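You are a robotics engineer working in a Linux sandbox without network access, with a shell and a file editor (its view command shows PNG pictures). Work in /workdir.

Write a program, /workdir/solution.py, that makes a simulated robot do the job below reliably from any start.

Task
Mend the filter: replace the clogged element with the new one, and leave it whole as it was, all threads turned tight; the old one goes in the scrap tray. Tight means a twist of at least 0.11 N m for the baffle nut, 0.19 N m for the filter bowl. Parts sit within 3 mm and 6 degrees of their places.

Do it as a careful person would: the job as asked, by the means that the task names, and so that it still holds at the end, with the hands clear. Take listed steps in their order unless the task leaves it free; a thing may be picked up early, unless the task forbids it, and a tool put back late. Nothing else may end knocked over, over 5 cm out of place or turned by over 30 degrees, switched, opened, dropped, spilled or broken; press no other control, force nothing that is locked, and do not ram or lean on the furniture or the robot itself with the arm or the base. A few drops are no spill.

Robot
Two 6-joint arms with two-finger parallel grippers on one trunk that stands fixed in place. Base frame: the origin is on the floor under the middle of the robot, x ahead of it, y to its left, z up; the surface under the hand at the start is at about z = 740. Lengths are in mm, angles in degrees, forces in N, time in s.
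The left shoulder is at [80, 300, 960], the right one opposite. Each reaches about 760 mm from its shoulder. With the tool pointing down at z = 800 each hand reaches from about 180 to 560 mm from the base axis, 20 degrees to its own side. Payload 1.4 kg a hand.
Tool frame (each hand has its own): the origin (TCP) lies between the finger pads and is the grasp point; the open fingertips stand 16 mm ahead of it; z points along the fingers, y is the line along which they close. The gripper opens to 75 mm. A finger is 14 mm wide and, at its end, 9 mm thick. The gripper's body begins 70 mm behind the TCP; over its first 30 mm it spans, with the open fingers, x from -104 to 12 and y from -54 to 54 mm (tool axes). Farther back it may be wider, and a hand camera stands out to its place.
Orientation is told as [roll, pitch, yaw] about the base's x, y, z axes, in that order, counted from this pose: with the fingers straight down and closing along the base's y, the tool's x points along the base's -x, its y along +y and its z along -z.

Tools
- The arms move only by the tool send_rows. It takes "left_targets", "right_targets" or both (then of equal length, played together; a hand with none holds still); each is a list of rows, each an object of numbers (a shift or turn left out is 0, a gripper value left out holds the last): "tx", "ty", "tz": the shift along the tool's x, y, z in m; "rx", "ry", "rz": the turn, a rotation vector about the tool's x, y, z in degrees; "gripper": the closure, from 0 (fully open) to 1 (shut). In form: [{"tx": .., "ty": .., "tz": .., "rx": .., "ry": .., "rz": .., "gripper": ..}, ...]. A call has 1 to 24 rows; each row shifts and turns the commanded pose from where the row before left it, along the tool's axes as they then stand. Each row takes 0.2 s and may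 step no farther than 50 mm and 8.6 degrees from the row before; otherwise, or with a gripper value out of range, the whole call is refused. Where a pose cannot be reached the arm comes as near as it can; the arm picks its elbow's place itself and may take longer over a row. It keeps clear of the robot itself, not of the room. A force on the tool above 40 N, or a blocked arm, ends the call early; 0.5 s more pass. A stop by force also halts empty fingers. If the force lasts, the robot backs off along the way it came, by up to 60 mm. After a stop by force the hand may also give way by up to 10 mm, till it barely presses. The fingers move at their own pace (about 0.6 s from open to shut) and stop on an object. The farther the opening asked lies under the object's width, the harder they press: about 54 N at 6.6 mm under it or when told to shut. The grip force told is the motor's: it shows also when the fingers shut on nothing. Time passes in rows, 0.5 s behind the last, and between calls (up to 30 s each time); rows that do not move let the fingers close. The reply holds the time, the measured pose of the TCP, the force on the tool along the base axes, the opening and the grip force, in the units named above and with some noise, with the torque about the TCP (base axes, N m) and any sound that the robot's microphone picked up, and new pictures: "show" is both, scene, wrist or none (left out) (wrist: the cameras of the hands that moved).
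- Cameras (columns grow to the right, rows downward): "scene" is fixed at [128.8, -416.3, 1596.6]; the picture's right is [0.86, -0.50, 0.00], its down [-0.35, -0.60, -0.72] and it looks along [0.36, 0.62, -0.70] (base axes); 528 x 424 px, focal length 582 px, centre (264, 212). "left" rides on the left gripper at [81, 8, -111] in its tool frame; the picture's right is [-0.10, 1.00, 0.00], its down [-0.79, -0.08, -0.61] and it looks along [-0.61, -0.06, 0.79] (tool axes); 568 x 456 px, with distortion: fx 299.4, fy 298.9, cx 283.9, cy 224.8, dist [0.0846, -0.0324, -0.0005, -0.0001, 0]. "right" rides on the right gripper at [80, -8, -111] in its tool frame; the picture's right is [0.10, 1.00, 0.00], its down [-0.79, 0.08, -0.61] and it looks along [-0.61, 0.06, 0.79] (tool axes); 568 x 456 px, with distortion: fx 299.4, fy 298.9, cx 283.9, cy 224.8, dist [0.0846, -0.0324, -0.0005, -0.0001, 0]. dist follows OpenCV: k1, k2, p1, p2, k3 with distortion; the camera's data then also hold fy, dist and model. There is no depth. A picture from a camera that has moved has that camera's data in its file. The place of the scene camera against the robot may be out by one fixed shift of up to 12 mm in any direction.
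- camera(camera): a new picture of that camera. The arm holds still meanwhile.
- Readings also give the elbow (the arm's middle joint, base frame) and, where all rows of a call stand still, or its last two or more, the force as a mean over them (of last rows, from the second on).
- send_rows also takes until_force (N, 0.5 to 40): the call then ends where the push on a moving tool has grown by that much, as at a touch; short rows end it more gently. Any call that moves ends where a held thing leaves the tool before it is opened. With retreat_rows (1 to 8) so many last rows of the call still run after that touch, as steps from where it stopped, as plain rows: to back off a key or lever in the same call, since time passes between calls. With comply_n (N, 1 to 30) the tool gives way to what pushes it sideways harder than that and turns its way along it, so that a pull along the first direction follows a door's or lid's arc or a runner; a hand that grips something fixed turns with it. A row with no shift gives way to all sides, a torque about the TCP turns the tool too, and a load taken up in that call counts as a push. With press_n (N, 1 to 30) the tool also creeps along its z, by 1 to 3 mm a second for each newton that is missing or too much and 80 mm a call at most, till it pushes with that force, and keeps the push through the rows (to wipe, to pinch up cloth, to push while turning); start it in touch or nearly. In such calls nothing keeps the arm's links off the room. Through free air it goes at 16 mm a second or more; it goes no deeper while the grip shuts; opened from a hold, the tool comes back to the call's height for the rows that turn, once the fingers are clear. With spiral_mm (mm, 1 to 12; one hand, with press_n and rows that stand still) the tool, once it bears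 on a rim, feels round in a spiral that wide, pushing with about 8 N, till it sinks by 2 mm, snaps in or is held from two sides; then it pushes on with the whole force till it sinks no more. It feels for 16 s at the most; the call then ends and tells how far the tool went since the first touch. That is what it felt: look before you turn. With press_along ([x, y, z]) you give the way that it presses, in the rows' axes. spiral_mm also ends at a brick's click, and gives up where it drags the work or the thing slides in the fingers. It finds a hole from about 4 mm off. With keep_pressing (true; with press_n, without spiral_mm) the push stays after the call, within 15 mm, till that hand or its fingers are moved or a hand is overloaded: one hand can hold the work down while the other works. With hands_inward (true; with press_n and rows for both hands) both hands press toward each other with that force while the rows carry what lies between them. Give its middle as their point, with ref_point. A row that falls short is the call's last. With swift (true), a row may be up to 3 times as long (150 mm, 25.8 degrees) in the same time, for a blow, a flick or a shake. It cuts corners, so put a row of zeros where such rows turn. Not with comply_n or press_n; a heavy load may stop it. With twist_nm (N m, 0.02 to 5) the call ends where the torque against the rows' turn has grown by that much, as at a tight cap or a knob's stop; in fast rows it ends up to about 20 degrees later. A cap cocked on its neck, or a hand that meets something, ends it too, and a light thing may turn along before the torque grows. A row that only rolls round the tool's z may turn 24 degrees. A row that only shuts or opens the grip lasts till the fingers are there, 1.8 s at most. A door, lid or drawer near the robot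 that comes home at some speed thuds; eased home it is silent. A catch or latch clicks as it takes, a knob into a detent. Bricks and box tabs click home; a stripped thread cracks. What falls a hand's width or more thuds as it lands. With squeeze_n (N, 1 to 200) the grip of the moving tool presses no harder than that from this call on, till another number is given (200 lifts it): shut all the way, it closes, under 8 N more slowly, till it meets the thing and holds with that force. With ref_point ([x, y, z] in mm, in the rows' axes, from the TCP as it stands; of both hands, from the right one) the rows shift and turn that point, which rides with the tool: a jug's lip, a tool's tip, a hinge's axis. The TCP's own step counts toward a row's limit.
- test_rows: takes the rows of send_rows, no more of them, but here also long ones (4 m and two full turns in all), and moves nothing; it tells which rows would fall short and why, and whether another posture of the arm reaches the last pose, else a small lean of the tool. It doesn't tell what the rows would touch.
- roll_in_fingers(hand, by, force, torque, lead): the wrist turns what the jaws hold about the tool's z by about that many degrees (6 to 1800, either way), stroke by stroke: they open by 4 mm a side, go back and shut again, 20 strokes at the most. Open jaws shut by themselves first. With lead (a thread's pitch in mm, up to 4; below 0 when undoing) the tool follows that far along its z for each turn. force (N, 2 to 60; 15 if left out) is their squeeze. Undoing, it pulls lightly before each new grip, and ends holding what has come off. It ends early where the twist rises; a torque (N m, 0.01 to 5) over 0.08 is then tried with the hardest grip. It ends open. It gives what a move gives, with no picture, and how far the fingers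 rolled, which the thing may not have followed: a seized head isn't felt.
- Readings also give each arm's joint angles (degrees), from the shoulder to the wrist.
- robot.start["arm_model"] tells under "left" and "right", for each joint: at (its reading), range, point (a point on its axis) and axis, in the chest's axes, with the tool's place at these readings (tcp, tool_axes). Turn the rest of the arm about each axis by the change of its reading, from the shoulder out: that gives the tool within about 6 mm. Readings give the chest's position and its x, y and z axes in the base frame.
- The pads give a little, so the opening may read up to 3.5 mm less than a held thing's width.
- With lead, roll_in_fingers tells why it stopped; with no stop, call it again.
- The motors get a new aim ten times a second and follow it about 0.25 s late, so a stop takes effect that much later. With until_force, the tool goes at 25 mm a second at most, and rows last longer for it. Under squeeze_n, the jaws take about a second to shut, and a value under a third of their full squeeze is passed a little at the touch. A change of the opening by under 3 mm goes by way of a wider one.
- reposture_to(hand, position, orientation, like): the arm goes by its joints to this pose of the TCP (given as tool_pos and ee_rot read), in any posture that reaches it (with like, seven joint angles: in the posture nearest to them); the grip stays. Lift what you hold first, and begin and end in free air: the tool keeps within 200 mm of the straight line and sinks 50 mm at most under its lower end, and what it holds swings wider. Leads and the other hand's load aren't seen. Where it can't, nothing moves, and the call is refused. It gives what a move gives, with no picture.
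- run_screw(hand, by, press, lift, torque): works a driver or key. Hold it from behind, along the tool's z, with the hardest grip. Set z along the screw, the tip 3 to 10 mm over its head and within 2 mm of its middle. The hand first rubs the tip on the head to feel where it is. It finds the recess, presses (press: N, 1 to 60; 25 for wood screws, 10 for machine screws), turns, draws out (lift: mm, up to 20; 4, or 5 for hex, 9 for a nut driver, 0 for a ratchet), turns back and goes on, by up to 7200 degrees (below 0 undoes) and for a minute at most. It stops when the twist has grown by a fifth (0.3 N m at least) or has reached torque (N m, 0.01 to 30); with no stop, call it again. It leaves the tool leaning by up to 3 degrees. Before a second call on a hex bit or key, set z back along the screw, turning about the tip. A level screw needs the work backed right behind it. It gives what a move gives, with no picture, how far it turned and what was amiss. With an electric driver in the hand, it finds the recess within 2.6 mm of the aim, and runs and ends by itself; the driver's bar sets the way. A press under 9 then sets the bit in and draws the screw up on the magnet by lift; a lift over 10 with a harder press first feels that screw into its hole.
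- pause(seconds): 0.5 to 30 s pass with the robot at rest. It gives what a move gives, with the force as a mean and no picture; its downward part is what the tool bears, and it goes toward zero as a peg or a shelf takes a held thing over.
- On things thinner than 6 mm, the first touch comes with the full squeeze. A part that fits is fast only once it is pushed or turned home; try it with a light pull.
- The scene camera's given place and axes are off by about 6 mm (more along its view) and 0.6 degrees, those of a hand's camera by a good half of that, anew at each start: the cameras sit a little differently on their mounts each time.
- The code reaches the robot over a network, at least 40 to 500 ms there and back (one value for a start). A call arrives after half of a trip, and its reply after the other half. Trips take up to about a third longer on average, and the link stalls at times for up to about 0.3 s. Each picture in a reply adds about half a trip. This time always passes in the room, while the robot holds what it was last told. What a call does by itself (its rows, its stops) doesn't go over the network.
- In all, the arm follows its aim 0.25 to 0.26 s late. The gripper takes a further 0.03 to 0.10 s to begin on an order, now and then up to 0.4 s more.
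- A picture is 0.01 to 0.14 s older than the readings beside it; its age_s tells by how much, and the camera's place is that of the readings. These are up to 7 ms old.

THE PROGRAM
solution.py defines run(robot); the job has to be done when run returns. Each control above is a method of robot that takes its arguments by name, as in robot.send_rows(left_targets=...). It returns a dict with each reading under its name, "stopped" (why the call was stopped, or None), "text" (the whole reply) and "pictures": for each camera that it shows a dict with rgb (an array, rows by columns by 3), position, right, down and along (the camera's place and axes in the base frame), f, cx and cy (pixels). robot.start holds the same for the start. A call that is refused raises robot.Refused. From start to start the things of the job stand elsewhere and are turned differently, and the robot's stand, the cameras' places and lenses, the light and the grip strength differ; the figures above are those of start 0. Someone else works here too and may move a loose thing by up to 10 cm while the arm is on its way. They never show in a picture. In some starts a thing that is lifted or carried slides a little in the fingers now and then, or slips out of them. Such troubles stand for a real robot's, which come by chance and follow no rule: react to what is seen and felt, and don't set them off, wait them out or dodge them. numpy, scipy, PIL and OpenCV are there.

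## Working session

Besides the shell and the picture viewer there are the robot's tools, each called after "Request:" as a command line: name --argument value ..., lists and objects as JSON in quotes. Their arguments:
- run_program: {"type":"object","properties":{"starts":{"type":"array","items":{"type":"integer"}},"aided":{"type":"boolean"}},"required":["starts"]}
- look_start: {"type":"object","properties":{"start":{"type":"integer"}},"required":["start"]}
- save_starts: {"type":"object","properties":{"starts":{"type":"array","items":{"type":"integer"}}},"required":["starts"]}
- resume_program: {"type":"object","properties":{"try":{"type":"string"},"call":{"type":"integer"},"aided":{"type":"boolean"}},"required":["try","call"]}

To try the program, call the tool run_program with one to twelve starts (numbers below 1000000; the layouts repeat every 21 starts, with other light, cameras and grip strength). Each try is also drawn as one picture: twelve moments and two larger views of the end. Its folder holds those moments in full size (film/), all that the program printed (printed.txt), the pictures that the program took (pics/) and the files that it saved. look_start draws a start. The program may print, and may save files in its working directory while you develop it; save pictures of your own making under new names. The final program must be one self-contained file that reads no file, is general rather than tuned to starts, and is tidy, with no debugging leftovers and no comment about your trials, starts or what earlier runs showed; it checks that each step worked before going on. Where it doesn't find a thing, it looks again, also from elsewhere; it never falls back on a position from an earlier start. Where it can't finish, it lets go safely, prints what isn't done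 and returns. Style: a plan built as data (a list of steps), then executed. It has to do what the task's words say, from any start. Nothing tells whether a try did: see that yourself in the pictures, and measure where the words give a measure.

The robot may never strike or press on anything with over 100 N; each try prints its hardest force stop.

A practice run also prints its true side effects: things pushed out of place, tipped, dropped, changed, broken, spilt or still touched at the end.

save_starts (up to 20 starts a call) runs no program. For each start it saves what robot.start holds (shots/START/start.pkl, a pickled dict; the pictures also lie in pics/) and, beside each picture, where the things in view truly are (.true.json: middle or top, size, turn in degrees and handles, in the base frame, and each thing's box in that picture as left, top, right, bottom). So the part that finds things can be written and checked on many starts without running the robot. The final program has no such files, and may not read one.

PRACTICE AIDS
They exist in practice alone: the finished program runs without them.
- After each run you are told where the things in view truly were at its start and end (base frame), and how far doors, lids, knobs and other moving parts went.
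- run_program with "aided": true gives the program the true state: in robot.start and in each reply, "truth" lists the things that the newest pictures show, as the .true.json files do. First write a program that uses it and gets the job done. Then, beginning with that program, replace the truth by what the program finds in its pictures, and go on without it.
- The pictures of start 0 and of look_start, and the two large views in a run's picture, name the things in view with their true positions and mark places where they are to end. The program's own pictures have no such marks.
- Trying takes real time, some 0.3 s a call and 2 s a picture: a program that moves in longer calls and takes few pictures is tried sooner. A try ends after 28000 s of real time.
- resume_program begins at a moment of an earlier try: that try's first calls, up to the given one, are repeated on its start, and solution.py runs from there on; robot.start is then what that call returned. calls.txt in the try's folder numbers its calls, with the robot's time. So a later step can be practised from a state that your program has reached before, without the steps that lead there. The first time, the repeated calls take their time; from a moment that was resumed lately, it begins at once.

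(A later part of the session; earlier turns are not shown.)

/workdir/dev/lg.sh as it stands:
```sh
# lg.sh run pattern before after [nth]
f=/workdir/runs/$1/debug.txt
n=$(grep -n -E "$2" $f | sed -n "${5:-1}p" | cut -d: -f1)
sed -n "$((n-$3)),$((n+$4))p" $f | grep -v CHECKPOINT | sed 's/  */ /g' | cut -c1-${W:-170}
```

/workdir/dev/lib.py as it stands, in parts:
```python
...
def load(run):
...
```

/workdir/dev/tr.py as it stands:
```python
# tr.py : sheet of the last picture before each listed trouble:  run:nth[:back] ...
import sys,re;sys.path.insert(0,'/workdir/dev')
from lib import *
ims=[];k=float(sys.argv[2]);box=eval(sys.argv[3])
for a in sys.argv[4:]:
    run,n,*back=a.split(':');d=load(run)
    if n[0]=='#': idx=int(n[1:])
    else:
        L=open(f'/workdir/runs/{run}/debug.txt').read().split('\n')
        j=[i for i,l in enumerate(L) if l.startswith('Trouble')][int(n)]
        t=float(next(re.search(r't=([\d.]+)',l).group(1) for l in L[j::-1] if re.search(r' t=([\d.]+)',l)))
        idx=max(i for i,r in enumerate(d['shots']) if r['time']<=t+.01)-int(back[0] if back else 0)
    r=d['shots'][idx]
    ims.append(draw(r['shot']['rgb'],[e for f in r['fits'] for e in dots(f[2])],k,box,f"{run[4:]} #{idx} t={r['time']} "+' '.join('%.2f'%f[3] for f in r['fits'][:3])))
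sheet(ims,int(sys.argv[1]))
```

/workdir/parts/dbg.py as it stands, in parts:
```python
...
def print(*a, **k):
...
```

Request:
run_program --starts '[6,8,12,15,16,17,18,19,20,21,25,26]' --aided true

```text
start 6: the program ran to its end; ended at 1131 s after 422 calls; force stops 0; side effects: none; picture: runs/028_start6/film.png
truly, at the start (base frame, mm): element middle [401.0, -158.0, 756.0], turned 10.0 degrees; baffle nut middle [437.0, -55.0, 842.0], turned -135.0 degrees; filter bowl middle [437.0, -55.0, 844.0], turned -135.0 degrees; clogged element middle [437.0, -55.0, 820.0], turned -135.0 degrees; scrap tray top [600.0, 65.0, 744.0], turned -135.0 degrees; leaflet middle [566.0, -350.0, 873.0], turned -134.0 degrees; scrap tray middle [600.0, 65.0, 757.0], turned -135.0 degrees; light sensor middle [115.0, -595.0, 761.0], turned -135.0 degrees
truly, at the end (base frame, mm): element middle [436.0, -55.0, 820.0], turned 30.0 degrees; baffle nut middle [437.0, -55.0, 842.0], turned -152.0 degrees; filter bowl middle [437.0, -55.0, 844.0], turned -21.0 degrees; clogged element middle [594.0, 59.0, 760.0], turned -115.0 degrees; scrap tray top [600.0, 65.0, 744.0], turned -135.0 degrees; leaflet middle [566.0, -350.0, 873.0], turned -134.0 degrees; light sensor middle [115.0, -595.0, 761.0], turned -135.0 degrees; feed cylinder middle [-24.0, -517.0, 754.0], turned -135.0 degrees
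The filter is mended.

start 8: the program ran to its end; ended at 1018 s after 386 calls; force stops 0; side effects: none; picture: runs/028_start8/film.png
truly, at the start (base frame, mm): element middle [356.0, 65.0, 756.0], turned 172.0 degrees; baffle nut middle [437.0, -55.0, 842.0], turned -135.0 degrees; filter bowl middle [437.0, -55.0, 844.0], turned -135.0 degrees; clogged element middle [437.0, -55.0, 820.0], turned -135.0 degrees; scrap tray top [600.0, 65.0, 744.0], turned -135.0 degrees; scrap tray middle [600.0, 65.0, 757.0], turned -135.0 degrees; leaflet middle [728.0, -203.0, 873.0], turned -123.0 degrees
truly, at the end (base frame, mm): element middle [437.0, -54.0, 820.0], turned 166.0 degrees; baffle nut middle [437.0, -55.0, 842.0], turned -152.0 degrees; filter bowl middle [437.0, -55.0, 844.0], turned -111.0 degrees; clogged element middle [615.0, 58.0, 760.0], turned -115.0 degrees; scrap tray top [600.0, 65.0, 744.0], turned -135.0 degrees
The filter is mended.

start 12: the program ran to its end; ended at 1089 s after 405 calls; force stops 0; side effects: none; picture: runs/028_start12/film.png
truly, at the start (base frame, mm): element middle [337.0, -112.0, 756.0], turned -57.0 degrees; baffle nut middle [437.0, -55.0, 842.0], turned -135.0 degrees; filter bowl middle [437.0, -55.0, 844.0], turned -135.0 degrees; scrap tray top [600.0, 65.0, 744.0], turned -135.0 degrees; leaflet middle [574.0, -286.0, 873.0], turned -120.0 degrees; scrap tray middle [600.0, 65.0, 757.0], turned -135.0 degrees; light sensor middle [115.0, -595.0, 761.0], turned -135.0 degrees
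truly, at the end (base frame, mm): element middle [436.0, -55.0, 820.0], turned -97.0 degrees; baffle nut middle [437.0, -55.0, 842.0], turned -159.0 degrees; filter bowl middle [437.0, -55.0, 844.0], turned -111.0 degrees; clogged element middle [610.0, 61.0, 760.0], turned -115.0 degrees; scrap tray top [600.0, 65.0, 744.0], turned -135.0 degrees; leaflet middle [574.0, -286.0, 873.0], turned -120.0 degrees; light sensor middle [115.0, -595.0, 761.0], turned -135.0 degrees; light sensor middle [69.0, -641.0, 761.0], turned -135.0 degrees
The filter is mended.

start 15: the program ran to its end; ended at 1499 s after 909 calls; force stops 0; side effects: none; picture: runs/028_start15/film.png
truly, at the start (base frame, mm): element middle [321.0, -110.0, 756.0], turned -51.0 degrees; baffle nut middle [437.0, -55.0, 842.0], turned -135.0 degrees; filter bowl middle [437.0, -55.0, 844.0], turned -135.0 degrees; clogged element middle [437.0, -55.0, 820.0], turned -135.0 degrees; scrap tray top [600.0, 65.0, 744.0], turned -135.0 degrees; leaflet middle [676.0, -250.0, 873.0], turned -145.0 degrees; scrap tray middle [600.0, 65.0, 757.0], turned -135.0 degrees
truly, at the end (base frame, mm): element middle [436.0, -55.0, 820.0], turned -10.0 degrees; baffle nut middle [437.0, -55.0, 842.0], turned 178.0 degrees; filter bowl middle [408.0, 83.0, 765.0], turned 74.0 degrees; clogged element middle [609.0, 59.0, 760.0], turned -116.0 degrees; scrap tray top [600.0, 65.0, 744.0], turned -135.0 degrees; leaflet middle [676.0, -250.0, 873.0], turned -145.0 degrees; scrap tray middle [600.0, 65.0, 757.0], turned -135.0 degrees
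Trouble at 'unscrew the baffle nut': the left arm stopped: stopped in row 6 (left hand): the held thing left the tool; the commanded pose is now the measured one.
Trouble at 'screw the bowl on': the filter isn't where it was.
Trouble at 'screw the bowl on': the filter isn't where it was.
Trouble at 'screw the bowl on': the filter isn't where it was.
Trouble at 'screw the bowl on': the filter isn't where it was.
Trouble at 'screw the bowl on': the filter isn't where it was.
Trouble at 'let go safely': there is no room for the bowl.
Trouble at 'let go safely': there is no room for the bowl.
Trouble at 'let go safely': there is no room for the bowl.
Trouble at 'let go safely': the left arm stopped: stopped in row 12 (left hand): the held thing left the tool; the commanded pose is now the measured one.
Trouble at 'let go safely': the bowl can't be found.
Not done: screw the bowl on; take the hands away.

start 16: the program ran to its end; ended at 1028 s after 412 calls; force stops 0; side effects: none; picture: runs/028_start16/film.png
truly, at the start (base frame, mm): element middle [509.0, -100.0, 756.0], turned 113.0 degrees; baffle nut middle [437.0, -55.0, 842.0], turned -135.0 degrees; filter bowl middle [437.0, -55.0, 844.0], turned -135.0 degrees; clogged element middle [437.0, -55.0, 820.0], turned -135.0 degrees; scrap tray top [600.0, 65.0, 744.0], turned -135.0 degrees; leaflet middle [669.0, -290.0, 873.0], turned -138.0 degrees; scrap tray middle [600.0, 65.0, 757.0], turned -135.0 degrees
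truly, at the end (base frame, mm): element middle [437.0, -56.0, 820.0], turned 37.0 degrees; baffle nut middle [437.0, -55.0, 842.0], turned 180.0 degrees; filter bowl middle [437.0, -55.0, 844.0], turned -106.0 degrees; clogged element middle [602.0, 57.0, 760.0], turned -116.0 degrees; scrap tray top [600.0, 65.0, 744.0], turned -135.0 degrees; leaflet middle [669.0, -290.0, 873.0], turned -138.0 degrees
The filter is mended.

start 17: the program ran to its end; ended at 975 s after 389 calls; force stops 0; side effects: none; picture: runs/028_start17/film.png
truly, at the start (base frame, mm): element middle [401.0, 47.0, 756.0], turned -3.0 degrees; baffle nut middle [498.0, 70.0, 842.0], turned -90.0 degrees; filter bowl middle [498.0, 70.0, 844.0], turned -90.0 degrees; clogged element middle [498.0, 70.0, 820.0], turned -90.0 degrees; scrap tray top [528.0, 270.0, 744.0], turned -90.0 degrees; scrap tray middle [528.0, 270.0, 757.0], turned -90.0 degrees; feed cylinder middle [498.0, -583.0, 754.0], turned -90.0 degrees; light sensor middle [652.0, -540.0, 761.0], turned -90.0 degrees; light sensor middle [652.0, -605.0, 761.0], turned -90.0 degrees; pusher middle [588.0, -647.0, 752.0], turned -90.0 degrees; leaflet middle [777.0, 83.0, 873.0], turned -87.0 degrees
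truly, at the end (base frame, mm): element middle [497.0, 70.0, 820.0], turned 30.0 degrees; baffle nut middle [498.0, 70.0, 842.0], turned -125.0 degrees; filter bowl middle [498.0, 70.0, 844.0], turned -63.0 degrees; clogged element middle [532.0, 258.0, 760.0], turned -67.0 degrees; scrap tray top [528.0, 270.0, 744.0], turned -90.0 degrees; scrap tray middle [528.0, 270.0, 757.0], turned -90.0 degrees; feed cylinder middle [498.0, -583.0, 754.0], turned -90.0 degrees
The filter is mended.

start 18: the program ran to its end; ended at 517 s after 210 calls; force stops 0; side effects: none; picture: runs/028_start18/film.png
truly, at the start (base frame, mm): element middle [470.0, -116.0, 756.0], turned 8.0 degrees; baffle nut middle [437.0, -55.0, 842.0], turned -135.0 degrees; filter bowl middle [437.0, -55.0, 844.0], turned -135.0 degrees; scrap tray top [600.0, 65.0, 744.0], turned -135.0 degrees; leaflet middle [563.0, -318.0, 873.0], turned -134.0 degrees; scrap tray middle [600.0, 65.0, 757.0], turned -135.0 degrees; light sensor middle [115.0, -595.0, 761.0], turned -135.0 degrees
truly, at the end (base frame, mm): element middle [470.0, -116.0, 756.0], turned 8.0 degrees; baffle nut middle [352.0, 23.0, 746.0], turned -159.0 degrees; filter bowl middle [466.0, 115.0, 786.0], turned -103.0 degrees; clogged element middle [610.0, 58.0, 760.0], turned -123.0 degrees; scrap tray top [600.0, 65.0, 744.0], turned -135.0 degrees; leaflet middle [563.0, -318.0, 873.0], turned -134.0 degrees; light sensor middle [115.0, -595.0, 761.0], turned -135.0 degrees; feed cylinder middle [-24.0, -517.0, 754.0], turned -135.0 degrees
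Trouble at 'fit the new element': no hand can get at the new element.
Trouble at 'fit the new element': no hand can get at the new element.
Trouble at 'fit the new element': no hand can get at the new element.
Trouble at 'fit the new element': no hand can get at the new element.
Trouble at 'fit the new element': no hand can get at the new element.
Not done: fit the new element; screw the baffle nut on; screw the bowl on; take the hands away.

start 19: the program ran to its end; ended at 1070 s after 416 calls; force stops 0; side effects: none; picture: runs/028_start19/film.png
truly, at the start (base frame, mm): element middle [402.0, 29.0, 756.0], turned 141.0 degrees; baffle nut middle [437.0, -55.0, 842.0], turned -135.0 degrees; filter bowl middle [437.0, -55.0, 844.0], turned -135.0 degrees; clogged element middle [437.0, -55.0, 820.0], turned -135.0 degrees; scrap tray top [600.0, 65.0, 744.0], turned -135.0 degrees; leaflet middle [640.0, -325.0, 873.0], turned -141.0 degrees; scrap tray middle [600.0, 65.0, 757.0], turned -135.0 degrees
truly, at the end (base frame, mm): element middle [437.0, -55.0, 820.0], turned 150.0 degrees; baffle nut middle [437.0, -55.0, 842.0], turned -146.0 degrees; filter bowl middle [437.0, -55.0, 844.0], turned -111.0 degrees; clogged element middle [612.0, 60.0, 760.0], turned -116.0 degrees; scrap tray top [600.0, 65.0, 744.0], turned -135.0 degrees; leaflet middle [640.0, -325.0, 873.0], turned -141.0 degrees
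The filter is mended.

start 20: the program ran to its end; ended at 1155 s after 445 calls; force stops 0; side effects: none; picture: runs/028_start20/film.png
truly, at the start (base frame, mm): element middle [494.0, -188.0, 756.0], turned 7.0 degrees; baffle nut middle [498.0, 20.0, 842.0], turned -90.0 degrees; filter bowl middle [498.0, 20.0, 844.0], turned -90.0 degrees; scrap tray top [528.0, 220.0, 744.0], turned -90.0 degrees; scrap tray middle [528.0, 220.0, 757.0], turned -90.0 degrees; feed cylinder middle [498.0, -633.0, 754.0], turned -90.0 degrees; light sensor middle [652.0, -590.0, 761.0], turned -90.0 degrees; leaflet middle [796.0, -105.0, 873.0], turned -75.0 degrees
truly, at the end (base frame, mm): element middle [497.0, 20.0, 820.0], turned -1.0 degrees; baffle nut middle [557.0, -42.0, 756.0], turned -113.0 degrees; filter bowl middle [389.0, 163.0, 786.0], turned -64.0 degrees; clogged element middle [535.0, 220.0, 760.0], turned -67.0 degrees; scrap tray top [528.0, 220.0, 744.0], turned -90.0 degrees; scrap tray middle [528.0, 220.0, 757.0], turned -90.0 degrees; feed cylinder middle [498.0, -633.0, 754.0], turned -90.0 degrees
Trouble at 'screw the baffle nut on': a pose is out of the left arm's reach.
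Trouble at 'screw the baffle nut on': the fingers missed the baffle nut.
Trouble at 'screw the baffle nut on': the fingers missed the baffle nut.
Trouble at 'screw the baffle nut on': the fingers missed the baffle nut.
Trouble at 'screw the baffle nut on': the fingers missed the baffle nut.
Not done: screw the baffle nut on; screw the bowl on; take the hands away.

start 21: the program ran to its end; ended at 734 s after 290 calls; force stops 0; side effects: none; picture: runs/028_start21/film.png
truly, at the start (base frame, mm): element middle [517.0, 20.0, 756.0], turned -23.0 degrees; baffle nut middle [498.0, 120.0, 842.0], turned -90.0 degrees; filter bowl middle [498.0, 120.0, 844.0], turned -90.0 degrees; clogged element middle [498.0, 120.0, 820.0], turned -90.0 degrees; scrap tray top [528.0, 320.0, 744.0], turned -90.0 degrees; scrap tray middle [528.0, 320.0, 757.0], turned -90.0 degrees; feed cylinder middle [498.0, -533.0, 754.0], turned -90.0 degrees; leaflet middle [718.0, 111.0, 873.0], turned -91.0 degrees; light sensor middle [652.0, -555.0, 761.0], turned -90.0 degrees; pusher middle [588.0, -597.0, 752.0], turned -90.0 degrees
truly, at the end (base frame, mm): element middle [517.0, 20.0, 756.0], turned -23.0 degrees; baffle nut middle [380.0, 148.0, 746.0], turned -121.0 degrees; filter bowl middle [378.0, -2.0, 786.0], turned -96.0 degrees; clogged element middle [530.0, 316.0, 760.0], turned -67.0 degrees; scrap tray top [528.0, 320.0, 744.0], turned -90.0 degrees; scrap tray middle [528.0, 320.0, 757.0], turned -90.0 degrees; feed cylinder middle [498.0, -533.0, 754.0], turned -90.0 degrees
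Trouble at 'scrap the clogged element': the clogged element isn't in the tray.
Trouble at 'scrap the clogged element': the clogged element can't be found.
Trouble at 'scrap the clogged element': the clogged element can't be found.
Trouble at 'scrap the clogged element': the clogged element can't be found.
Trouble at 'scrap the clogged element': the clogged element can't be found.
Not done: scrap the clogged element; fit the new element; screw the baffle nut on; screw the bowl on; take the hands away.

start 25: the program ran to its end; ended at 1021 s after 396 calls; force stops 0; side effects: none; picture: runs/028_start25/film.png
truly, at the start (base frame, mm): element middle [571.0, 8.0, 756.0], turned 30.0 degrees; baffle nut middle [498.0, 120.0, 842.0], turned -90.0 degrees; filter bowl middle [498.0, 120.0, 844.0], turned -90.0 degrees; clogged element middle [498.0, 120.0, 820.0], turned -90.0 degrees; scrap tray top [528.0, 320.0, 744.0], turned -90.0 degrees; scrap tray middle [528.0, 320.0, 757.0], turned -90.0 degrees; feed cylinder middle [498.0, -533.0, 754.0], turned -90.0 degrees; light sensor middle [652.0, -555.0, 761.0], turned -90.0 degrees; pusher middle [588.0, -597.0, 752.0], turned -90.0 degrees
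truly, at the end (base frame, mm): element middle [497.0, 120.0, 820.0], turned 45.0 degrees; baffle nut middle [498.0, 120.0, 842.0], turned -129.0 degrees; filter bowl middle [498.0, 120.0, 844.0], turned -57.0 degrees; clogged element middle [528.0, 320.0, 760.0], turned -65.0 degrees; scrap tray top [528.0, 320.0, 744.0], turned -90.0 degrees; scrap tray middle [528.0, 320.0, 757.0], turned -90.0 degrees; feed cylinder middle [498.0, -533.0, 754.0], turned -90.0 degrees
The filter is mended.

start 26: the program ran to its end; ended at 1148 s after 412 calls; force stops 0; side effects: none; picture: runs/028_start26/film.png
truly, at the start (base frame, mm): element middle [533.0, -249.0, 756.0], turned -97.0 degrees; baffle nut middle [498.0, 20.0, 842.0], turned -90.0 degrees; filter bowl middle [498.0, 20.0, 844.0], turned -90.0 degrees; clogged element middle [498.0, 20.0, 820.0], turned -90.0 degrees; scrap tray top [528.0, 220.0, 744.0], turned -90.0 degrees; scrap tray middle [528.0, 220.0, 757.0], turned -90.0 degrees; feed cylinder middle [498.0, -633.0, 754.0], turned -90.0 degrees; light sensor middle [652.0, -590.0, 761.0], turned -90.0 degrees
truly, at the end (base frame, mm): element middle [498.0, 20.0, 820.0], turned -97.0 degrees; baffle nut middle [498.0, 20.0, 842.0], turned -117.0 degrees; filter bowl middle [498.0, 20.0, 844.0], turned -81.0 degrees; scrap tray middle [528.0, 220.0, 757.0], turned -90.0 degrees
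Trouble at 'screw the bowl on': the bowl has been moved.
The filter is mended.
```

```bash
cd /workdir && sh dev/lg.sh 028_start21 Trouble 25 5; python3 dev/tr.py 3 1.0 0,0,568,456 028_start21:0:2 028_start21:0:1 028_start21:0:0
```

```text
 fit#28 near x=[ 1.23 0.07 -1.04 0.19 -0.11 0. ] share=0.73 n=47 merit=0.68
 161 t=435.4 l p=[477.98 125.72 857.74] lead=[-0.36 1.14 -0.88 -1.3 0.12 0.01] F=[-2.2, 0.2, 0.6] T=[0.01, 0.01, 0.03] w=54.0 g=0.1 ['head pan, tilt: [13.6, 55.8]']
 fit#29 locate x=[ 0. -0.19 -0.05 -0. -0.03 -0.02] share=0.96 n=96 merit=0.90
 fit#29 near x=[-0.35 0.03 -0.21 -0.28 0.6 0. ] share=0.71 n=40 merit=0.64
 163 t=437.6 l p=[493.93 119.88 827.57] lead=[-0.28 1.3 -1.26 -0.89 0.1 -0.01] F=[-4.2, 0.2, 0.1] T=[0.03, 0.02, 0.01] w=54.0 g=0.0 ['head pan, tilt: [13.6, 55.8]']
 fit#30 locate x=[ 0.13 0.05 -0.07 0.03 -0.05 0.07] share=0.90 n=89 merit=0.85
 165 t=439.1 l p=[495.76 119.02 829.04] lead=[-0.1 -1.1 0.01 -1.22 0.6 0. ] F=[-0.1, -0.3, -0.3] T=[-0.01, 0.03, 0.03] w=54.0 g=0.1 ['head pan, tilt: [13.6, 55.8]']
 166 t=440.1 l p=[497.97 118.58 829.97] lead=[-0. -1.11 0.01 -1.01 0.79 0. ] F=[0.3, -0.5, -1.4] T=[-0.03, 0.01, 0.01] w=54.0 g=0.0 ['head pan, tilt: [13.6, 55.8]']
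 167 t=441.1 l p=[497.83 119.14 829.46] lead=[-0.08 -0.05 -0.03 0.76 0.6 0.01] F=[1.3, 0.0, -0.3] T=[-0.03, -0.05, -0.04] w=54.0 g=0.1 ['head pan, tilt: [13.6, 55.8]']
 168 t=444.3 l p=[497.61 118.22 829.48] lead=[-0.06 -0.01 0.02 0.01 0.16 0.02] F=[0.4, 0.3, 0.0] T=[0.01, -0.01, -0.02] w=24.0 g=12.3 ['head pan, tilt: [13.6, 55.8]']
 169 t=447.4 l p=[496.38 118.74 891.94] lead=[-0.17 -1.3 -1.12 0.68 0.22 0.55] F=[-0.8, -0.3, -0.4] T=[-0.03, -0.02, -0.06] w=23.9 g=12.5 ['head pan, tilt: [13.6, 55.8]']
 fit#31 locate x=[-0.07 1.59 -0.46 0.03 0.28 0.13] share=0.87 n=60 merit=0.85
 fit#31 near x=[ 1.02 -0.94 0.25 0.38 0.2 -0. ] share=0.79 n=27 merit=0.75
===== scrap the clogged element 3_fetch t = 447.4 wall 11:38:50 cpu 22 MB 209
===== scrap the clogged element 3_scrap t = 447.4 wall 11:38:50 cpu 22 MB 209
 171 t=451.3 l p=[454. 315.55 885.77] lead=[-0.04 0.55 0.74 -1.25 -0.48 -0.43] F=[0.5, -0.7, 0.4] T=[-0.01, 0.03, 0.03] w=23.9 g=12.0 ['head pan, tilt: [13.6, 55.8]']
 fit#32 near x=[ 0.11 -0. -0.12 0.51 0.17 -0. ] share=0.88 n=30 merit=0.82
 173 t=453.6 l p=[486.31 315.47 827.21] lead=[-0.03 1.38 -1.45 -0.84 -0.53 -0.59] F=[-2.4, 0.4, 0.4] T=[-0.02, 0.03, 0.02] w=23.9 g=12.6 ['head pan, tilt: [13.6, 55.8]']
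 fit#33 near x=[-0.08 0.01 0.04 0.01 -0.04 0. ] share=0.85 n=29 merit=0.79
 175 t=456.0 l p=[519.89 317.48 774.15] lead=[ 0.04 0.77 -0.7 -0.97 -0.02 -0.1 ] F=[-1.8, -1.0, 0.4] T=[0.03, 0.05, 0.04] w=23.9 g=12.8 ['head pan, tilt: [13.6, 55.8]']
 176 t=457.6 l p=[527.52 316.35 767.62] lead=[-0.16 1.38 -0.49 -1.13 -0.08 -0.1 ] F=[-2.5, -0.1, 2.5] T=[-0.03, 0.03, -0.01] w=23.9 g=11.9 ['head pan, tilt: [13.6, 55.8]'
 177 t=459.0 l p=[527.82 315.91 768.19] lead=[-0.05 0.05 0.05 -0.06 -0. -0.08] F=[0.0, 0.4, -0.5] T=[-0.01, -0.02, -0.03] w=53.9 g=0.1 ['head pan, tilt: [13.6, 55.8]']
 178 t=461.4 l p=[481.69 314.53 846.78] lead=[ 0.04 -1.56 0.84 1.22 0.01 0.08] F=[0.2, -0.7, 0.3] T=[0.04, 0.0, 0.03] w=53.9 g=0.1 ['head pan, tilt: [13.6, 55.8]']
Trouble at 'scrap the clogged element': the clogged element isn't in the tray.
 181 t=464.1 l p=[481.15 314.59 846.16] lead=[ 0.01 -0.1 0.06 -0.01 -0. 0. ] F=[0.4, -0.2, 0.6] T=[0.0, -0.01, 0.02] w=53.9 g=0.1 ['head pan, tilt: [13.6, 55.8]']
 182 t=465.4 l p=[481.21 314.67 846.18] lead=[ 0.01 -0.01 0.01 0. -0. 0. ] F=[0.3, -0.3, 0.8] T=[-0.02, -0.02, 0.03] w=74.9 g=0.0 ['head pan, tilt: [13.6, 55.8]']
===== scrap the clogged element 3_take_off t = 465.4 wall 11:39:12 cpu 23 MB 209
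===== scrap the clogged element 3_fetch t = 465.4 wall 11:39:12 cpu 23 MB 209
```

View /workdir/dev/z.png

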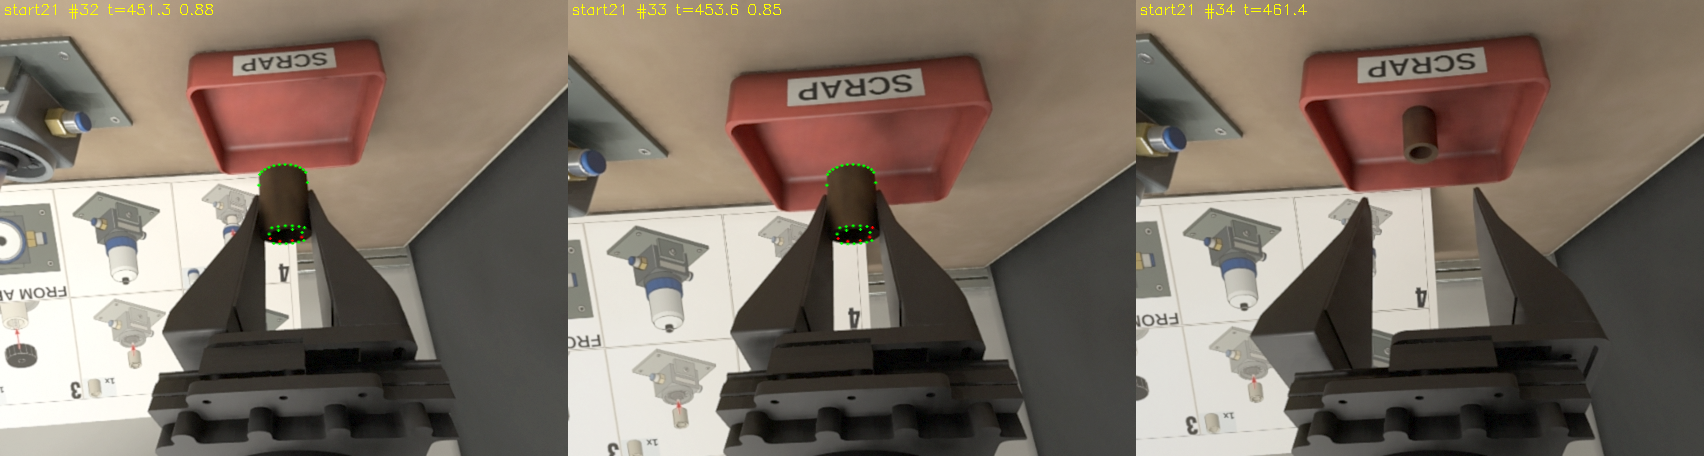

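```bash
cd /workdir && W=200 sh dev/lg.sh 028_start15 Trouble 14 40 | sed "s/\['head.*//" ; echo ......; W=200 sh dev/lg.sh 028_start15 Trouble 30 30 2| sed "s/\['head.*//"
```

```text
 150 t=432.0 l p=[420.59 -62.41 867.96] lead=[ 0.05 -0.05 -1.03 0.7 -0. -0.53] F=[-1.0, 1.8, -1.4] T=[-0.01, -0.02, 0.02] w=31.0 g=22.0 
 rise 6.7
 151 t=435.1 l p=[421.64 -55.65 883.56] lead=[-0.42 -1.72 0.93 -1. -0.94 -0.95] F=[2.7, -2.8, -0.5] T=[0.03, 0.01, 0.05] w=30.4 g=20.4 
 fit#24 locate x=[-0.48 -1.98 1.36 0.14 -0.19 -0.04] share=0.96 n=67 merit=0.89
 fit#24 near x=[-1.33 1.67 -0.12 0.18 0.7 -0. ] share=1.00 n=35 merit=0.96
===== unscrew the baffle nut 2_set_aside t = 435.1 wall 11:38:04 cpu 21 MB 213
 every row is in reach
 best_pose left merit -25.0 at [350.67 29. 759.62] yaw -43 tilt 30
 154 t=439.3 l p=[298.03 76.2 876.81] lead=[-0.5 0.53 1.3 -1.6 -0.7 -0.44] F=[-0.6, -0.4, 0.3] T=[0.01, 0.0, 0.01] w=30.4 g=20.9 
 fit#25 near x=[-0.78 0.05 0.45 0.27 0.13 -0. ] share=0.94 n=33 merit=0.92
 156 t=441.8 l p=[321.51 53.89 815.9 ] lead=[-0.54 0.82 -0.65 -1.85 -0.23 -0.21] F=[-1.4, 1.1, 0.6] T=[0.05, 0.02, 0.03] w=30.4 g=20.6 
 fit#26 near x=[ 0.32 0.05 -0.18 -0. 0.02 0. ] share=0.97 n=34 merit=0.96
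 158 t=444.3 l p=[343.62 33.89 764.58] lead=[-0.38 1.09 -1.1 -1.11 -0.66 -0.66] F=[0.4, 0.7, -0.3] T=[0.01, 0.03, -0.02] w=5.5 g=0.0 stopped in row 6 (left hand): the held thing left the tool; the com
Trouble at 'unscrew the baffle nut': the left arm stopped: stopped in row 6 (left hand): the held thing left the tool; the commanded pose is now the measured one.
 160 t=446.7 l p=[343.16 33.55 764.56] lead=[-0.01 0. -0. -0. 0. -0.01] F=[-0.1, 0.1, -0.5] T=[-0.01, -0.01, -0.04] w=0.0 g=16.9 
 161 t=448.4 l p=[342.77 33.46 764.51] lead=[-0.04 0.01 -0.01 -0.04 0.01 -0.02] F=[-0.1, -0.3, 0.9] T=[0.0, -0.01, -0.01] w=54.4 g=0.1 
 162 t=452.7 l p=[395.23 -28.28 928.34] lead=[ 0.3 0.65 -0.89 0.77 -0.17 -0.21] F=[-1.6, 2.2, -1.2] T=[-0.01, -0.02, 0.02] w=74.5 g=0.1 
 fit#27 locate x=[ 2.67 2.14 1.78 -0.15 -0.13 0.35] share=0.96 n=70 merit=0.90
 164 t=455.4 l p=[356.93 9.3 989.26] lead=[ 0.21 0.72 -0.75 0.53 -0.11 0.39] F=[-2.1, 2.1, -1.4] T=[-0.03, -0.04, 0.0] w=74.5 g=0.0 
 fit#28 locate x=[ 0.72 0.94 -1.09 -0.31 -0.64 -0.04] share=1.00 n=109 merit=0.94
 fit#28 near x=[-0.65 0.99 -1.51 -0.14 0.54 0. ] share=0.91 n=58 merit=0.84
 fit#28 near x=[10. 3.64 4.32 0.12 -0.26 -0. ] share=0.96 n=24 merit=0.86
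 fit#28 near x=[-7. -2.48 0.41 0.93 0.59 -0. ] share=0.77 n=37 merit=0.71
 fit#28 near x=[ 3.74 0.72 -3.19 2.48 1.87 0. ] share=0.79 n=38 merit=0.64
 fit#28 near x=[-21.75 -8.58 -2.7 -1.28 -0.89 0. ] share=0.69 n=33 merit=0.58
 fit#28 near x=[-1.4 -8.34 4.13 -0.25 -0.52 0. ] share=0.69 n=29 merit=0.62
 166 t=460.0 l p=[377.23 -1.87 990.57] lead=[-0.29 0.53 -0.14 0.18 -0.5 0.54] F=[-2.3, 2.3, -1.5] T=[0.02, -0.04, -0.01] w=74.5 g=0.2 
 fit#29 locate x=[-1.86 -2.09 -0.41 -0.08 -0.15 -0.3 ] share=0.99 n=115 merit=0.94
 fit#29 near x=[-0.57 0.42 -2.67 -0.23 0.38 0. ] share=0.92 n=59 merit=0.84
 fit#29 near x=[-13.57 -0.12 -2.26 1.17 0.58 -0. ] share=0.73 n=35 merit=0.63
 fit#29 near x=[-1.05 -2.34 -1.61 1.53 1.44 0. ] share=0.60 n=29 merit=0.55
 fit#29 near x=[15.17 6.87 7.79 -1.03 -0.76 0. ] share=0.67 n=32 merit=0.56
 fit#29 near x=[ 2.6 -0.56 2.65 -1.09 -0.26 0. ] share=0.67 n=32 merit=0.55
 168 t=465.1 l p=[263.63 76.09 992.15] lead=[ 0.35 -0.56 0.85 -0.95 -0.32 0.47] F=[1.6, -1.1, 1.5] T=[0.04, 0.03, -0.01] w=74.5 g=0.1 
 fit#30 locate x=[ 2.13 3.48 -0.9 0.14 -0.18 0.51] share=1.00 n=110 merit=0.96
 fit#30 near x=[ 0.01 0.43 -2.32 -0.34 0.13 0. ] share=0.98 n=63 merit=0.92
 fit#30 near x=[11.23 2.77 2.17 -0.19 -0.44 0. ] share=0.93 n=52 merit=0.87
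 fit#30 near x=[ 1.26 -2.73 -0.07 -0.06 0.24 0. ] share=1.00 n=48 merit=0.98
===== unscrew the baffle nut 2_take_off t = 465.1 wall 11:38:46 cpu 29 MB 213
===== unscrew the baffle nut 2_set_aside t = 465.1 wall 11:38:46 cpu 29 MB 213
===== scrap the clogged element 3_take_off t = 465.1 wall 11:38:46 cpu 29 MB 213
 170 t=470.0 l p=[392.35 -29.33 899.96] lead=[-0.41 0.43 -0.35 -1.47 0.11 -0.16] F=[-1.3, 1.8, -0.5] T=[0.03, 0.0, 0.0] w=53.4 g=0.0 
 171 t=470.8 l p=[391.98 -29.67 900.2 ] lead=[-0.04 0.09 -0.11 0.11 0.08 0.02] F=[0.6, 0.3, 0.7] T=[0.03, 0.01, 0.0] w=53.4 g=0.0 
 fit#31 locate x=[-3.51 -1.78 0.47 -0.16 0.35 -0.67] share=0.97 n=101 merit=0.91
 fit#31 near x=[ 0.5 0.22 -0.45 0.36 -0.25 0. ] share=0.59 n=38 merit=0.56
 173 t=473.5 l p=[409.72 -46.79 856.91] lead=[-0.38 1.12 -1.07 -1.05 0.68 -0.51] F=[-1.9, 1.5, -0.4] T=[0.0, 0.07, 0.05] w=53.4 g=0.0 
 fit#32 locate x=[-0.79 -0.02 -0.1 -0.13 0.17 -0.12] share=0.97 n=100 merit=0.89
 fit#32 near x=[-0.16 0.26 -0.01 0.07 0.24 0. ] share=0.77 n=43 merit=0.71
 175 t=475.6 l p=[421.68 -58.54 827.36] lead=[-0.36 1.28 -1.25 -1. 0.68 -0.21] F=[-2.0, 1.9, -0.2] T=[0.0, 0.02, -0.03] w=53.4 g=0.1 
 fit#33 locate x=[ 0.21 -0.06 -0.35 0.03 -0.05 -0.13] share=0.94 n=97 merit=0.84
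 177 t=477.1 l p=[424.13 -59.69 828.39] lead=[-0.08 -1.18 -0.03 -1.15 0.66 0.01] F=[0.5, 0.0, -1.3] T=[0.02, 0.02, 0.01] w=53.4 g=0.1 
......
 347 t=869.1 l p=[391.48 140.45 905.48] lead=[-0.56 1.06 0.43 -0.78 0.3 -0.69] F=[0.0, -0.1, 1.7] T=[0.0, 0.02, 0.0] w=75.0 g=0.0 
 348 t=870.0 l p=[391.67 139.89 905.67] lead=[-0.01 0.01 0.01 0.1 0.1 -0.01] F=[-0.4, 0.4, 1.2] T=[-0.02, -0.02, 0.02] w=75.0 g=0.0 
 fit#77 near x=[ 0.26 -1.2 0.19 -0.74 -1.08 0. ] share=1.00 n=56 merit=0.95
 350 t=872.4 l p=[414.52 128.35 862.19] lead=[-0.57 1.04 -1.25 -1.17 -0.03 -0.77] F=[-1.8, -0.1, 0.5] T=[-0.03, 0.03, 0.0] w=75.0 g=0.1 
 fit#78 near x=[ 0.36 0.43 -0.14 -0.77 -1.31 0. ] share=1.00 n=56 merit=0.96
 352 t=876.3 l p=[454.43 111.18 790.66] lead=[-0.42 0.93 -0.56 -1.85 -0.62 -0.48] F=[-2.8, 0.9, 0.7] T=[0.01, 0.01, 0.02] w=75.0 g=0.0 
 fit#79 near x=[-0.27 -0.87 -0.68 -0.99 -1.35 -0. ] share=0.98 n=48 merit=0.90
 354 t=877.8 l p=[459.35 108.3 791.52] lead=[-0.1 1.14 0.01 -1.59 0.48 -0.1 ] F=[-1.0, 0.3, 0.1] T=[0.0, 0.07, -0.03] w=75.0 g=0.1 
 355 t=878.8 l p=[457.44 109.8 789.27] lead=[ 0.01 1.15 -0. 0.37 0.73 0.01] F=[-1.6, 0.6, 0.4] T=[-0.05, -0.06, 0.01] w=75.0 g=0.1 
 356 t=881.4 l p=[457.33 109.74 789.55] lead=[-0.01 0.06 -0.03 -0.01 0.02 0.09] F=[0.4, 0.4, -0.7] T=[-0.01, 0.04, 0.0] w=45.8 g=27.3 
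 357 t=883.1 l p=[454.47 111.27 811.87] lead=[-0. -1.34 -1.22 0.5 -0. 0. ] F=[0.8, 0.5, -1.7] T=[-0.03, -0.06, 0.0] w=45.7 g=27.1 
===== screw the bowl on 6_put_on t = 883.1 wall 11:47:24 cpu 56 MB 213
 359 t=887.0 l p=[384.94 -32.65 935.43] lead=[ 0.19 0.49 -1.05 0.39 0.8 0.71] F=[-1.5, 1.7, -1.7] T=[-0.05, 0.01, -0.02] w=45.7 g=27.0 
 360 t=887.9 l p=[384.81 -32.28 935.41] lead=[ 0.05 0.01 0.01 -0.1 0.11 0.08] F=[-0.8, 0.4, -0.8] T=[-0.02, 0.0, -0.01] w=45.7 g=26.6 
 fit#81 locate x=[-1.6 1.81 -2.01 0.34 0.27 0.13] share=0.70 n=54 merit=0.67
 362 t=890.2 l p=[402.04 -45.8 915.22] lead=[-0.88 2.31 -1.9 -4.7 0.22 -0.72] F=[-6.4, 4.7, 2.2] T=[0.11, 0.16, 0.02] w=45.7 g=26.7 
 363 t=892.4 l p=[402.29 -45.75 914.36] lead=[-0.86 2.39 1.75 -8.08 0.84 -0.61] F=[-4.9, 2.4, 11.1] T=[0.13, 0.25, 0.07] w=45.7 g=26.7 
 fit#82 locate x=[-2.17 -1.27 0.6 0.07 0.17 -0.2 ] share=0.76 n=53 merit=0.70
 foot [-27.61 16.45 124.81]
 TRUTH element [436.0, -55.0, 820.0] y-10.0 t0 [804.0, 836.0] | baffle nut [437.0, -55.0, 842.0] y178.0 t0 [836.0, 849.0] | filter bowl [407.0, -40.0, 887.0] y-111.0 t6 [838.0, 936.0] |
 fit#83 locate x=[ 0.08 -0.13 0.09 0.06 0.05 -0.02] share=0.73 n=51 merit=0.71
 foot [-27.57 16.37 124.91]
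 TRUTH element [436.0, -55.0, 820.0] y-10.0 t0 [804.0, 836.0] | baffle nut [437.0, -55.0, 842.0] y178.0 t0 [836.0, 849.0] | filter bowl [407.0, -40.0, 887.0] y-111.0 t6 [838.0, 936.0] |
 fit#84 locate x=[-0.07 0.08 0.09 -0.02 -0.03 0.05] share=0.76 n=54 merit=0.71
 foot [-27.62 16.43 124.99]
 TRUTH element [436.0, -55.0, 820.0] y-10.0 t0 [804.0, 836.0] | baffle nut [437.0, -55.0, 842.0] y178.0 t0 [836.0, 849.0] | filter bowl [407.0, -40.0, 887.0] y-111.0 t6 [838.0, 936.0] |
 367 t=897.3 l p=[438.26 -72.72 908.05] lead=[-0.27 3.33 2.65 1.3 -0.13 -0.27] F=[1.2, -0.4, 7.5] T=[0.14, 0.19, -0.05] w=46.1 g=29.5 
 fit#85 locate x=[ 1.8 0.05 1.97 -0.15 -0.27 0.08] share=1.00 n=9 merit=0.96
 fit#85 locate x=[ 1.8 0.05 1.97 -0.15 -0.27 0.08] share=1.00 n=9 merit=0.96
Trouble at 'screw the bowl on': the filter isn't where it was.
 370 t=900.3 l p=[441.67 -75.39 907.52] lead=[-0.01 0.11 0. 0.19 -0. -0.08] F=[-0.6, 0.4, 2.1] T=[0.06, 0.1, -0.04] w=45.6 g=27.2 
 371 t=901.8 l p=[440.6 -75.09 912.65] lead=[-0.06 -1.48 -0.95 0.57 0.02 0. ] F=[-0.2, 0.5, -1.4] T=[-0.03, -0.03, 0.01] w=45.6 g=26.7 
 rise 5.1
 372 t=903.3 l p=[440.35 -73.29 916.67] lead=[-0.05 -1.7 -1.29 0.6 0.02 -0.02] F=[-1.3, 0.1, -2.5] T=[-0.04, -0.02, -0.03] w=45.6 g=27.3 
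 rise 9.1
 373 t=905.3 l p=[421.52 -60.14 911.64] lead=[-0.5 -1.54 0.06 -0.16 -0.69 -0.85] F=[1.3, -0.8, -1.0] T=[0.01, -0.01, 0.0] w=45.6 g=27.5 
===== screw the bowl on 6_take_off t = 905.3 wall 11:48:11 cpu 58 MB 213
===== screw the bowl on 6_fetch t = 905.3 wall 11:48:11 cpu 58 MB 213
===== screw the bowl on 6_put_on t = 905.3 wall 11:48:11 cpu 58 MB 213
 374 t=907.2 l p=[389.51 -36.65 939.33] lead=[ 0.22 -1.18 1.03 -0.09 0.57 0.48] F=[2.2, -1.5, -0.2] T=[-0.01, -0.01, -0.07] w=45.6 g=26.5 
 375 t=908.0 l p=[389.89 -36.37 939.22] lead=[ 0.06 -0.06 0.08 -0.07 0. -0.02] F=[0.2, -0.3, 0.0] T=[-0.01, -0.07, 0.01] w=45.6 g=27.2 
 fit#86 locate x=[ 1.71 0.64 -0.46 0.11 -0.13 0.24] share=0.69 n=52 merit=0.64
 377 t=910.3 l p=[422. -58.64 911.61] lead=[-0.26 0.87 -1.4 0.68 -0.57 -0.65] F=[-2.3, 1.9, -1.0] T=[-0.01, -0.07, 0.01] w=45.6 g=26.7 
 378 t=911.6 l p=[422.08 -58.2 907.55] lead=[-0.24 -1.25 0.94 -1.47 -0.06 -0.17] F=[1.3, -1.4, 0.0] T=[0.0, 0.0, 0.02] w=45.6 g=27.2 
 fit#87 locate x=[-0.8 -0.71 -0.6 -0.07 0.13 -0.15] share=0.67 n=34 merit=0.61
 foot [ -3.54 1.53 116.87]
 TRUTH element [436.0, -55.0, 820.0] y-10.0 t0 [804.0, 836.0] | baffle nut [437.0, -55.0, 842.0] y178.0 t0 [836.0, 849.0] | filter bowl [415.0, -43.0, 892.0] y-116.0 t62 [843.0, 941.0] |
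 380 t=913.2 l p=[423.12 -61.32 906.57] lead=[-0.06 1.08 -0.11 -1.36 0.78 -0.06] F=[-0.2, 0.7, 0.5] T=[0.03, -0.02, -0.01] w=45.6 g=26.4 
 fit#88 locate x=[ 0.34 -0.02 0.39 -0.11 -0.03 -0.02] share=0.57 n=21 merit=0.52
 fit#88 locate x=[ 0.35 -0.02 0.38 -0.11 -0.03 -0.02] share=0.54 n=20 merit=0.52
Trouble at 'screw the bowl on': the filter isn't where it was.
 383 t=916.2 l p=[423.03 -61.55 906.53] lead=[-0. 0.03 -0.03 0.05 0.11 0.06] F=[0.3, 0.8, -0.2] T=[-0.04, -0.03, -0.01] w=45.6 g=26.6 
 384 t=917.6 l p=[421.88 -60.85 911.79] lead=[-0.05 -1.37 -1.16 0.68 -0.02 0.01] F=[-0.5, -0.1, -2.3] T=[-0.03, -0.05, 0.01] w=45.6 g=27.0 
 rise 5.3
 385 t=919.1 l p=[421.02 -59.38 916.55] lead=[-0.09 -1.47 -1.58 0.73 0.03 0.01] F=[-0.7, 0.4, -1.6] T=[-0.01, -0.04, -0.01] w=45.6 g=27.3 
 rise 10.0
 386 t=920.8 l p=[420.66 -58.93 909.79] lead=[-0.43 -2.03 0.69 -1.1 -0.52 -0.75] F=[2.1, -1.0, 0.1] T=[0.01, 0.01, 0.09] w=45.6 g=26.8 
```

View /workdir/runs/028_start15/film.png

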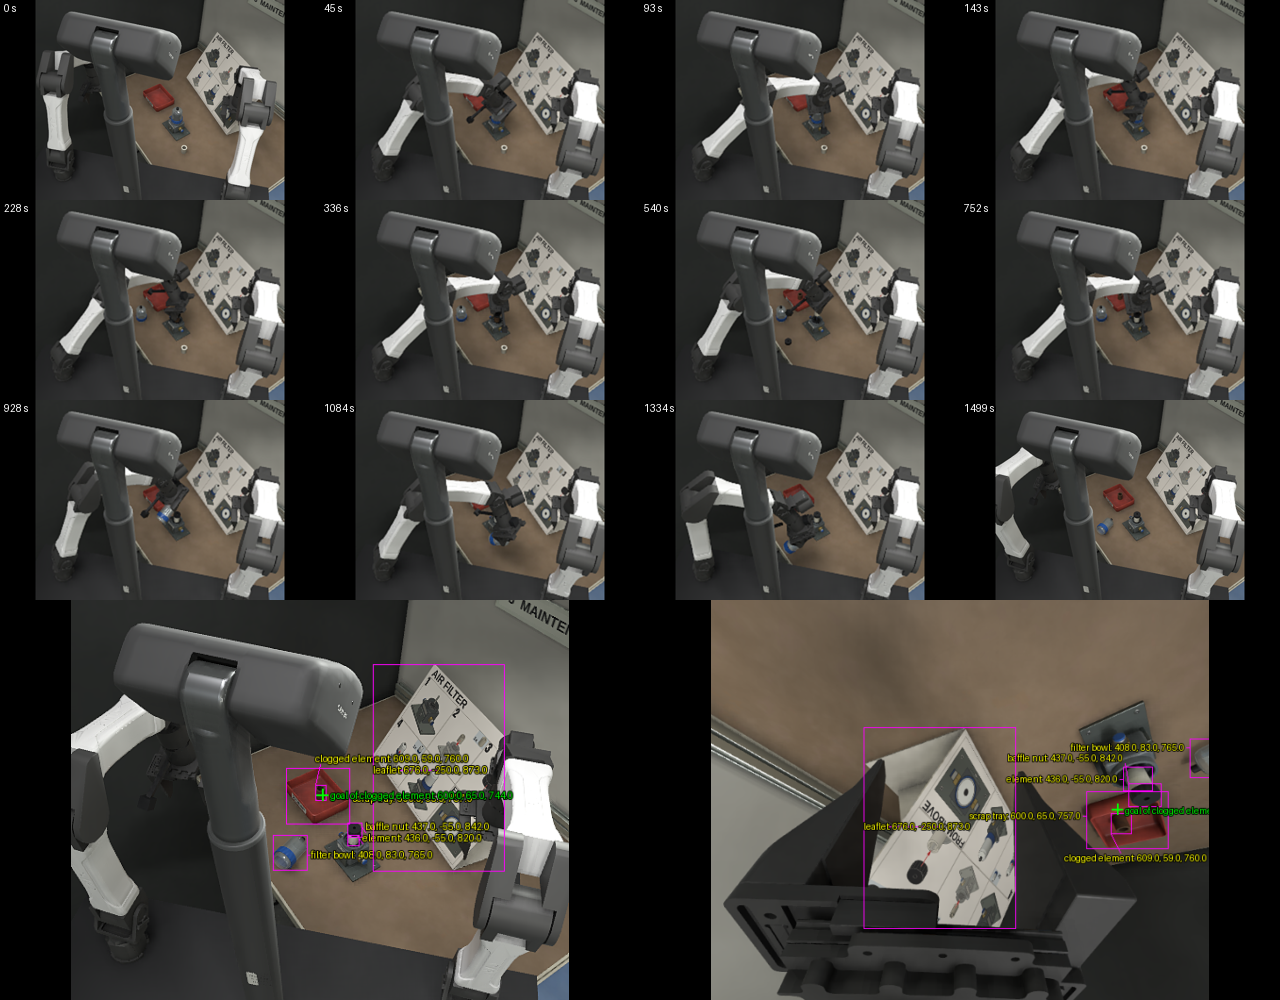

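```bash
cd /workdir && python3 dev/tr.py 3 1.0 0,0,568,456 028_start15:#79 028_start15:#80 028_start15:#81 028_start15:#82 028_start15:#85 028_start15:#86; python3 - <<'E'
import sys;sys.path.insert(0,'/workdir/dev')
from lib import *
d=load('028_start15')
for i in range(77,84):
    r=d['shots'][i];print(i,r['pose'][:3,3],[(t['centre'],t['tilt'],t['foot_top_z']) for t in r['truth'] if t['name']=='filter bowl'],[(f[0],round(f[3],2)) for f in r['fits']])
E
```

```text
77 [391.67 139.89 905.67] [([458.0, 118.0, 786.0], 0, [740.0, 832.0])] [('near', np.float64(1.0))]
78 [414.52 128.35 862.19] [([458.0, 118.0, 786.0], 0, [740.0, 832.0])] [('near', np.float64(1.0))]
79 [454.43 111.18 790.66] [([458.0, 118.0, 786.0], 0, [740.0, 832.0])] [('near', np.float64(0.98))]
80 [454.47 111.27 811.87] [([453.0, 121.0, 787.0], 1, [741.0, 834.0])] [('near', np.float64(0.35))]
81 [384.81 -32.28 935.41] [([390.0, -26.0, 905.0], 1, [858.0, 952.0])] [('locate', np.float64(0.7)), ('near', np.float64(0.41))]
82 [402.29 -45.75 914.36] [([407.0, -40.0, 887.0], 6, [838.0, 936.0])] [('locate', np.float64(0.76)), ('near', np.float64(0.06)), ('near', np.float64(0.4))]
83 [400.12 -47.03 914.96] [([407.0, -40.0, 887.0], 6, [838.0, 936.0])] [('locate', np.float64(0.73)), ('near', np.float64(0.09)), ('near', np.float64(0.38))]
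```

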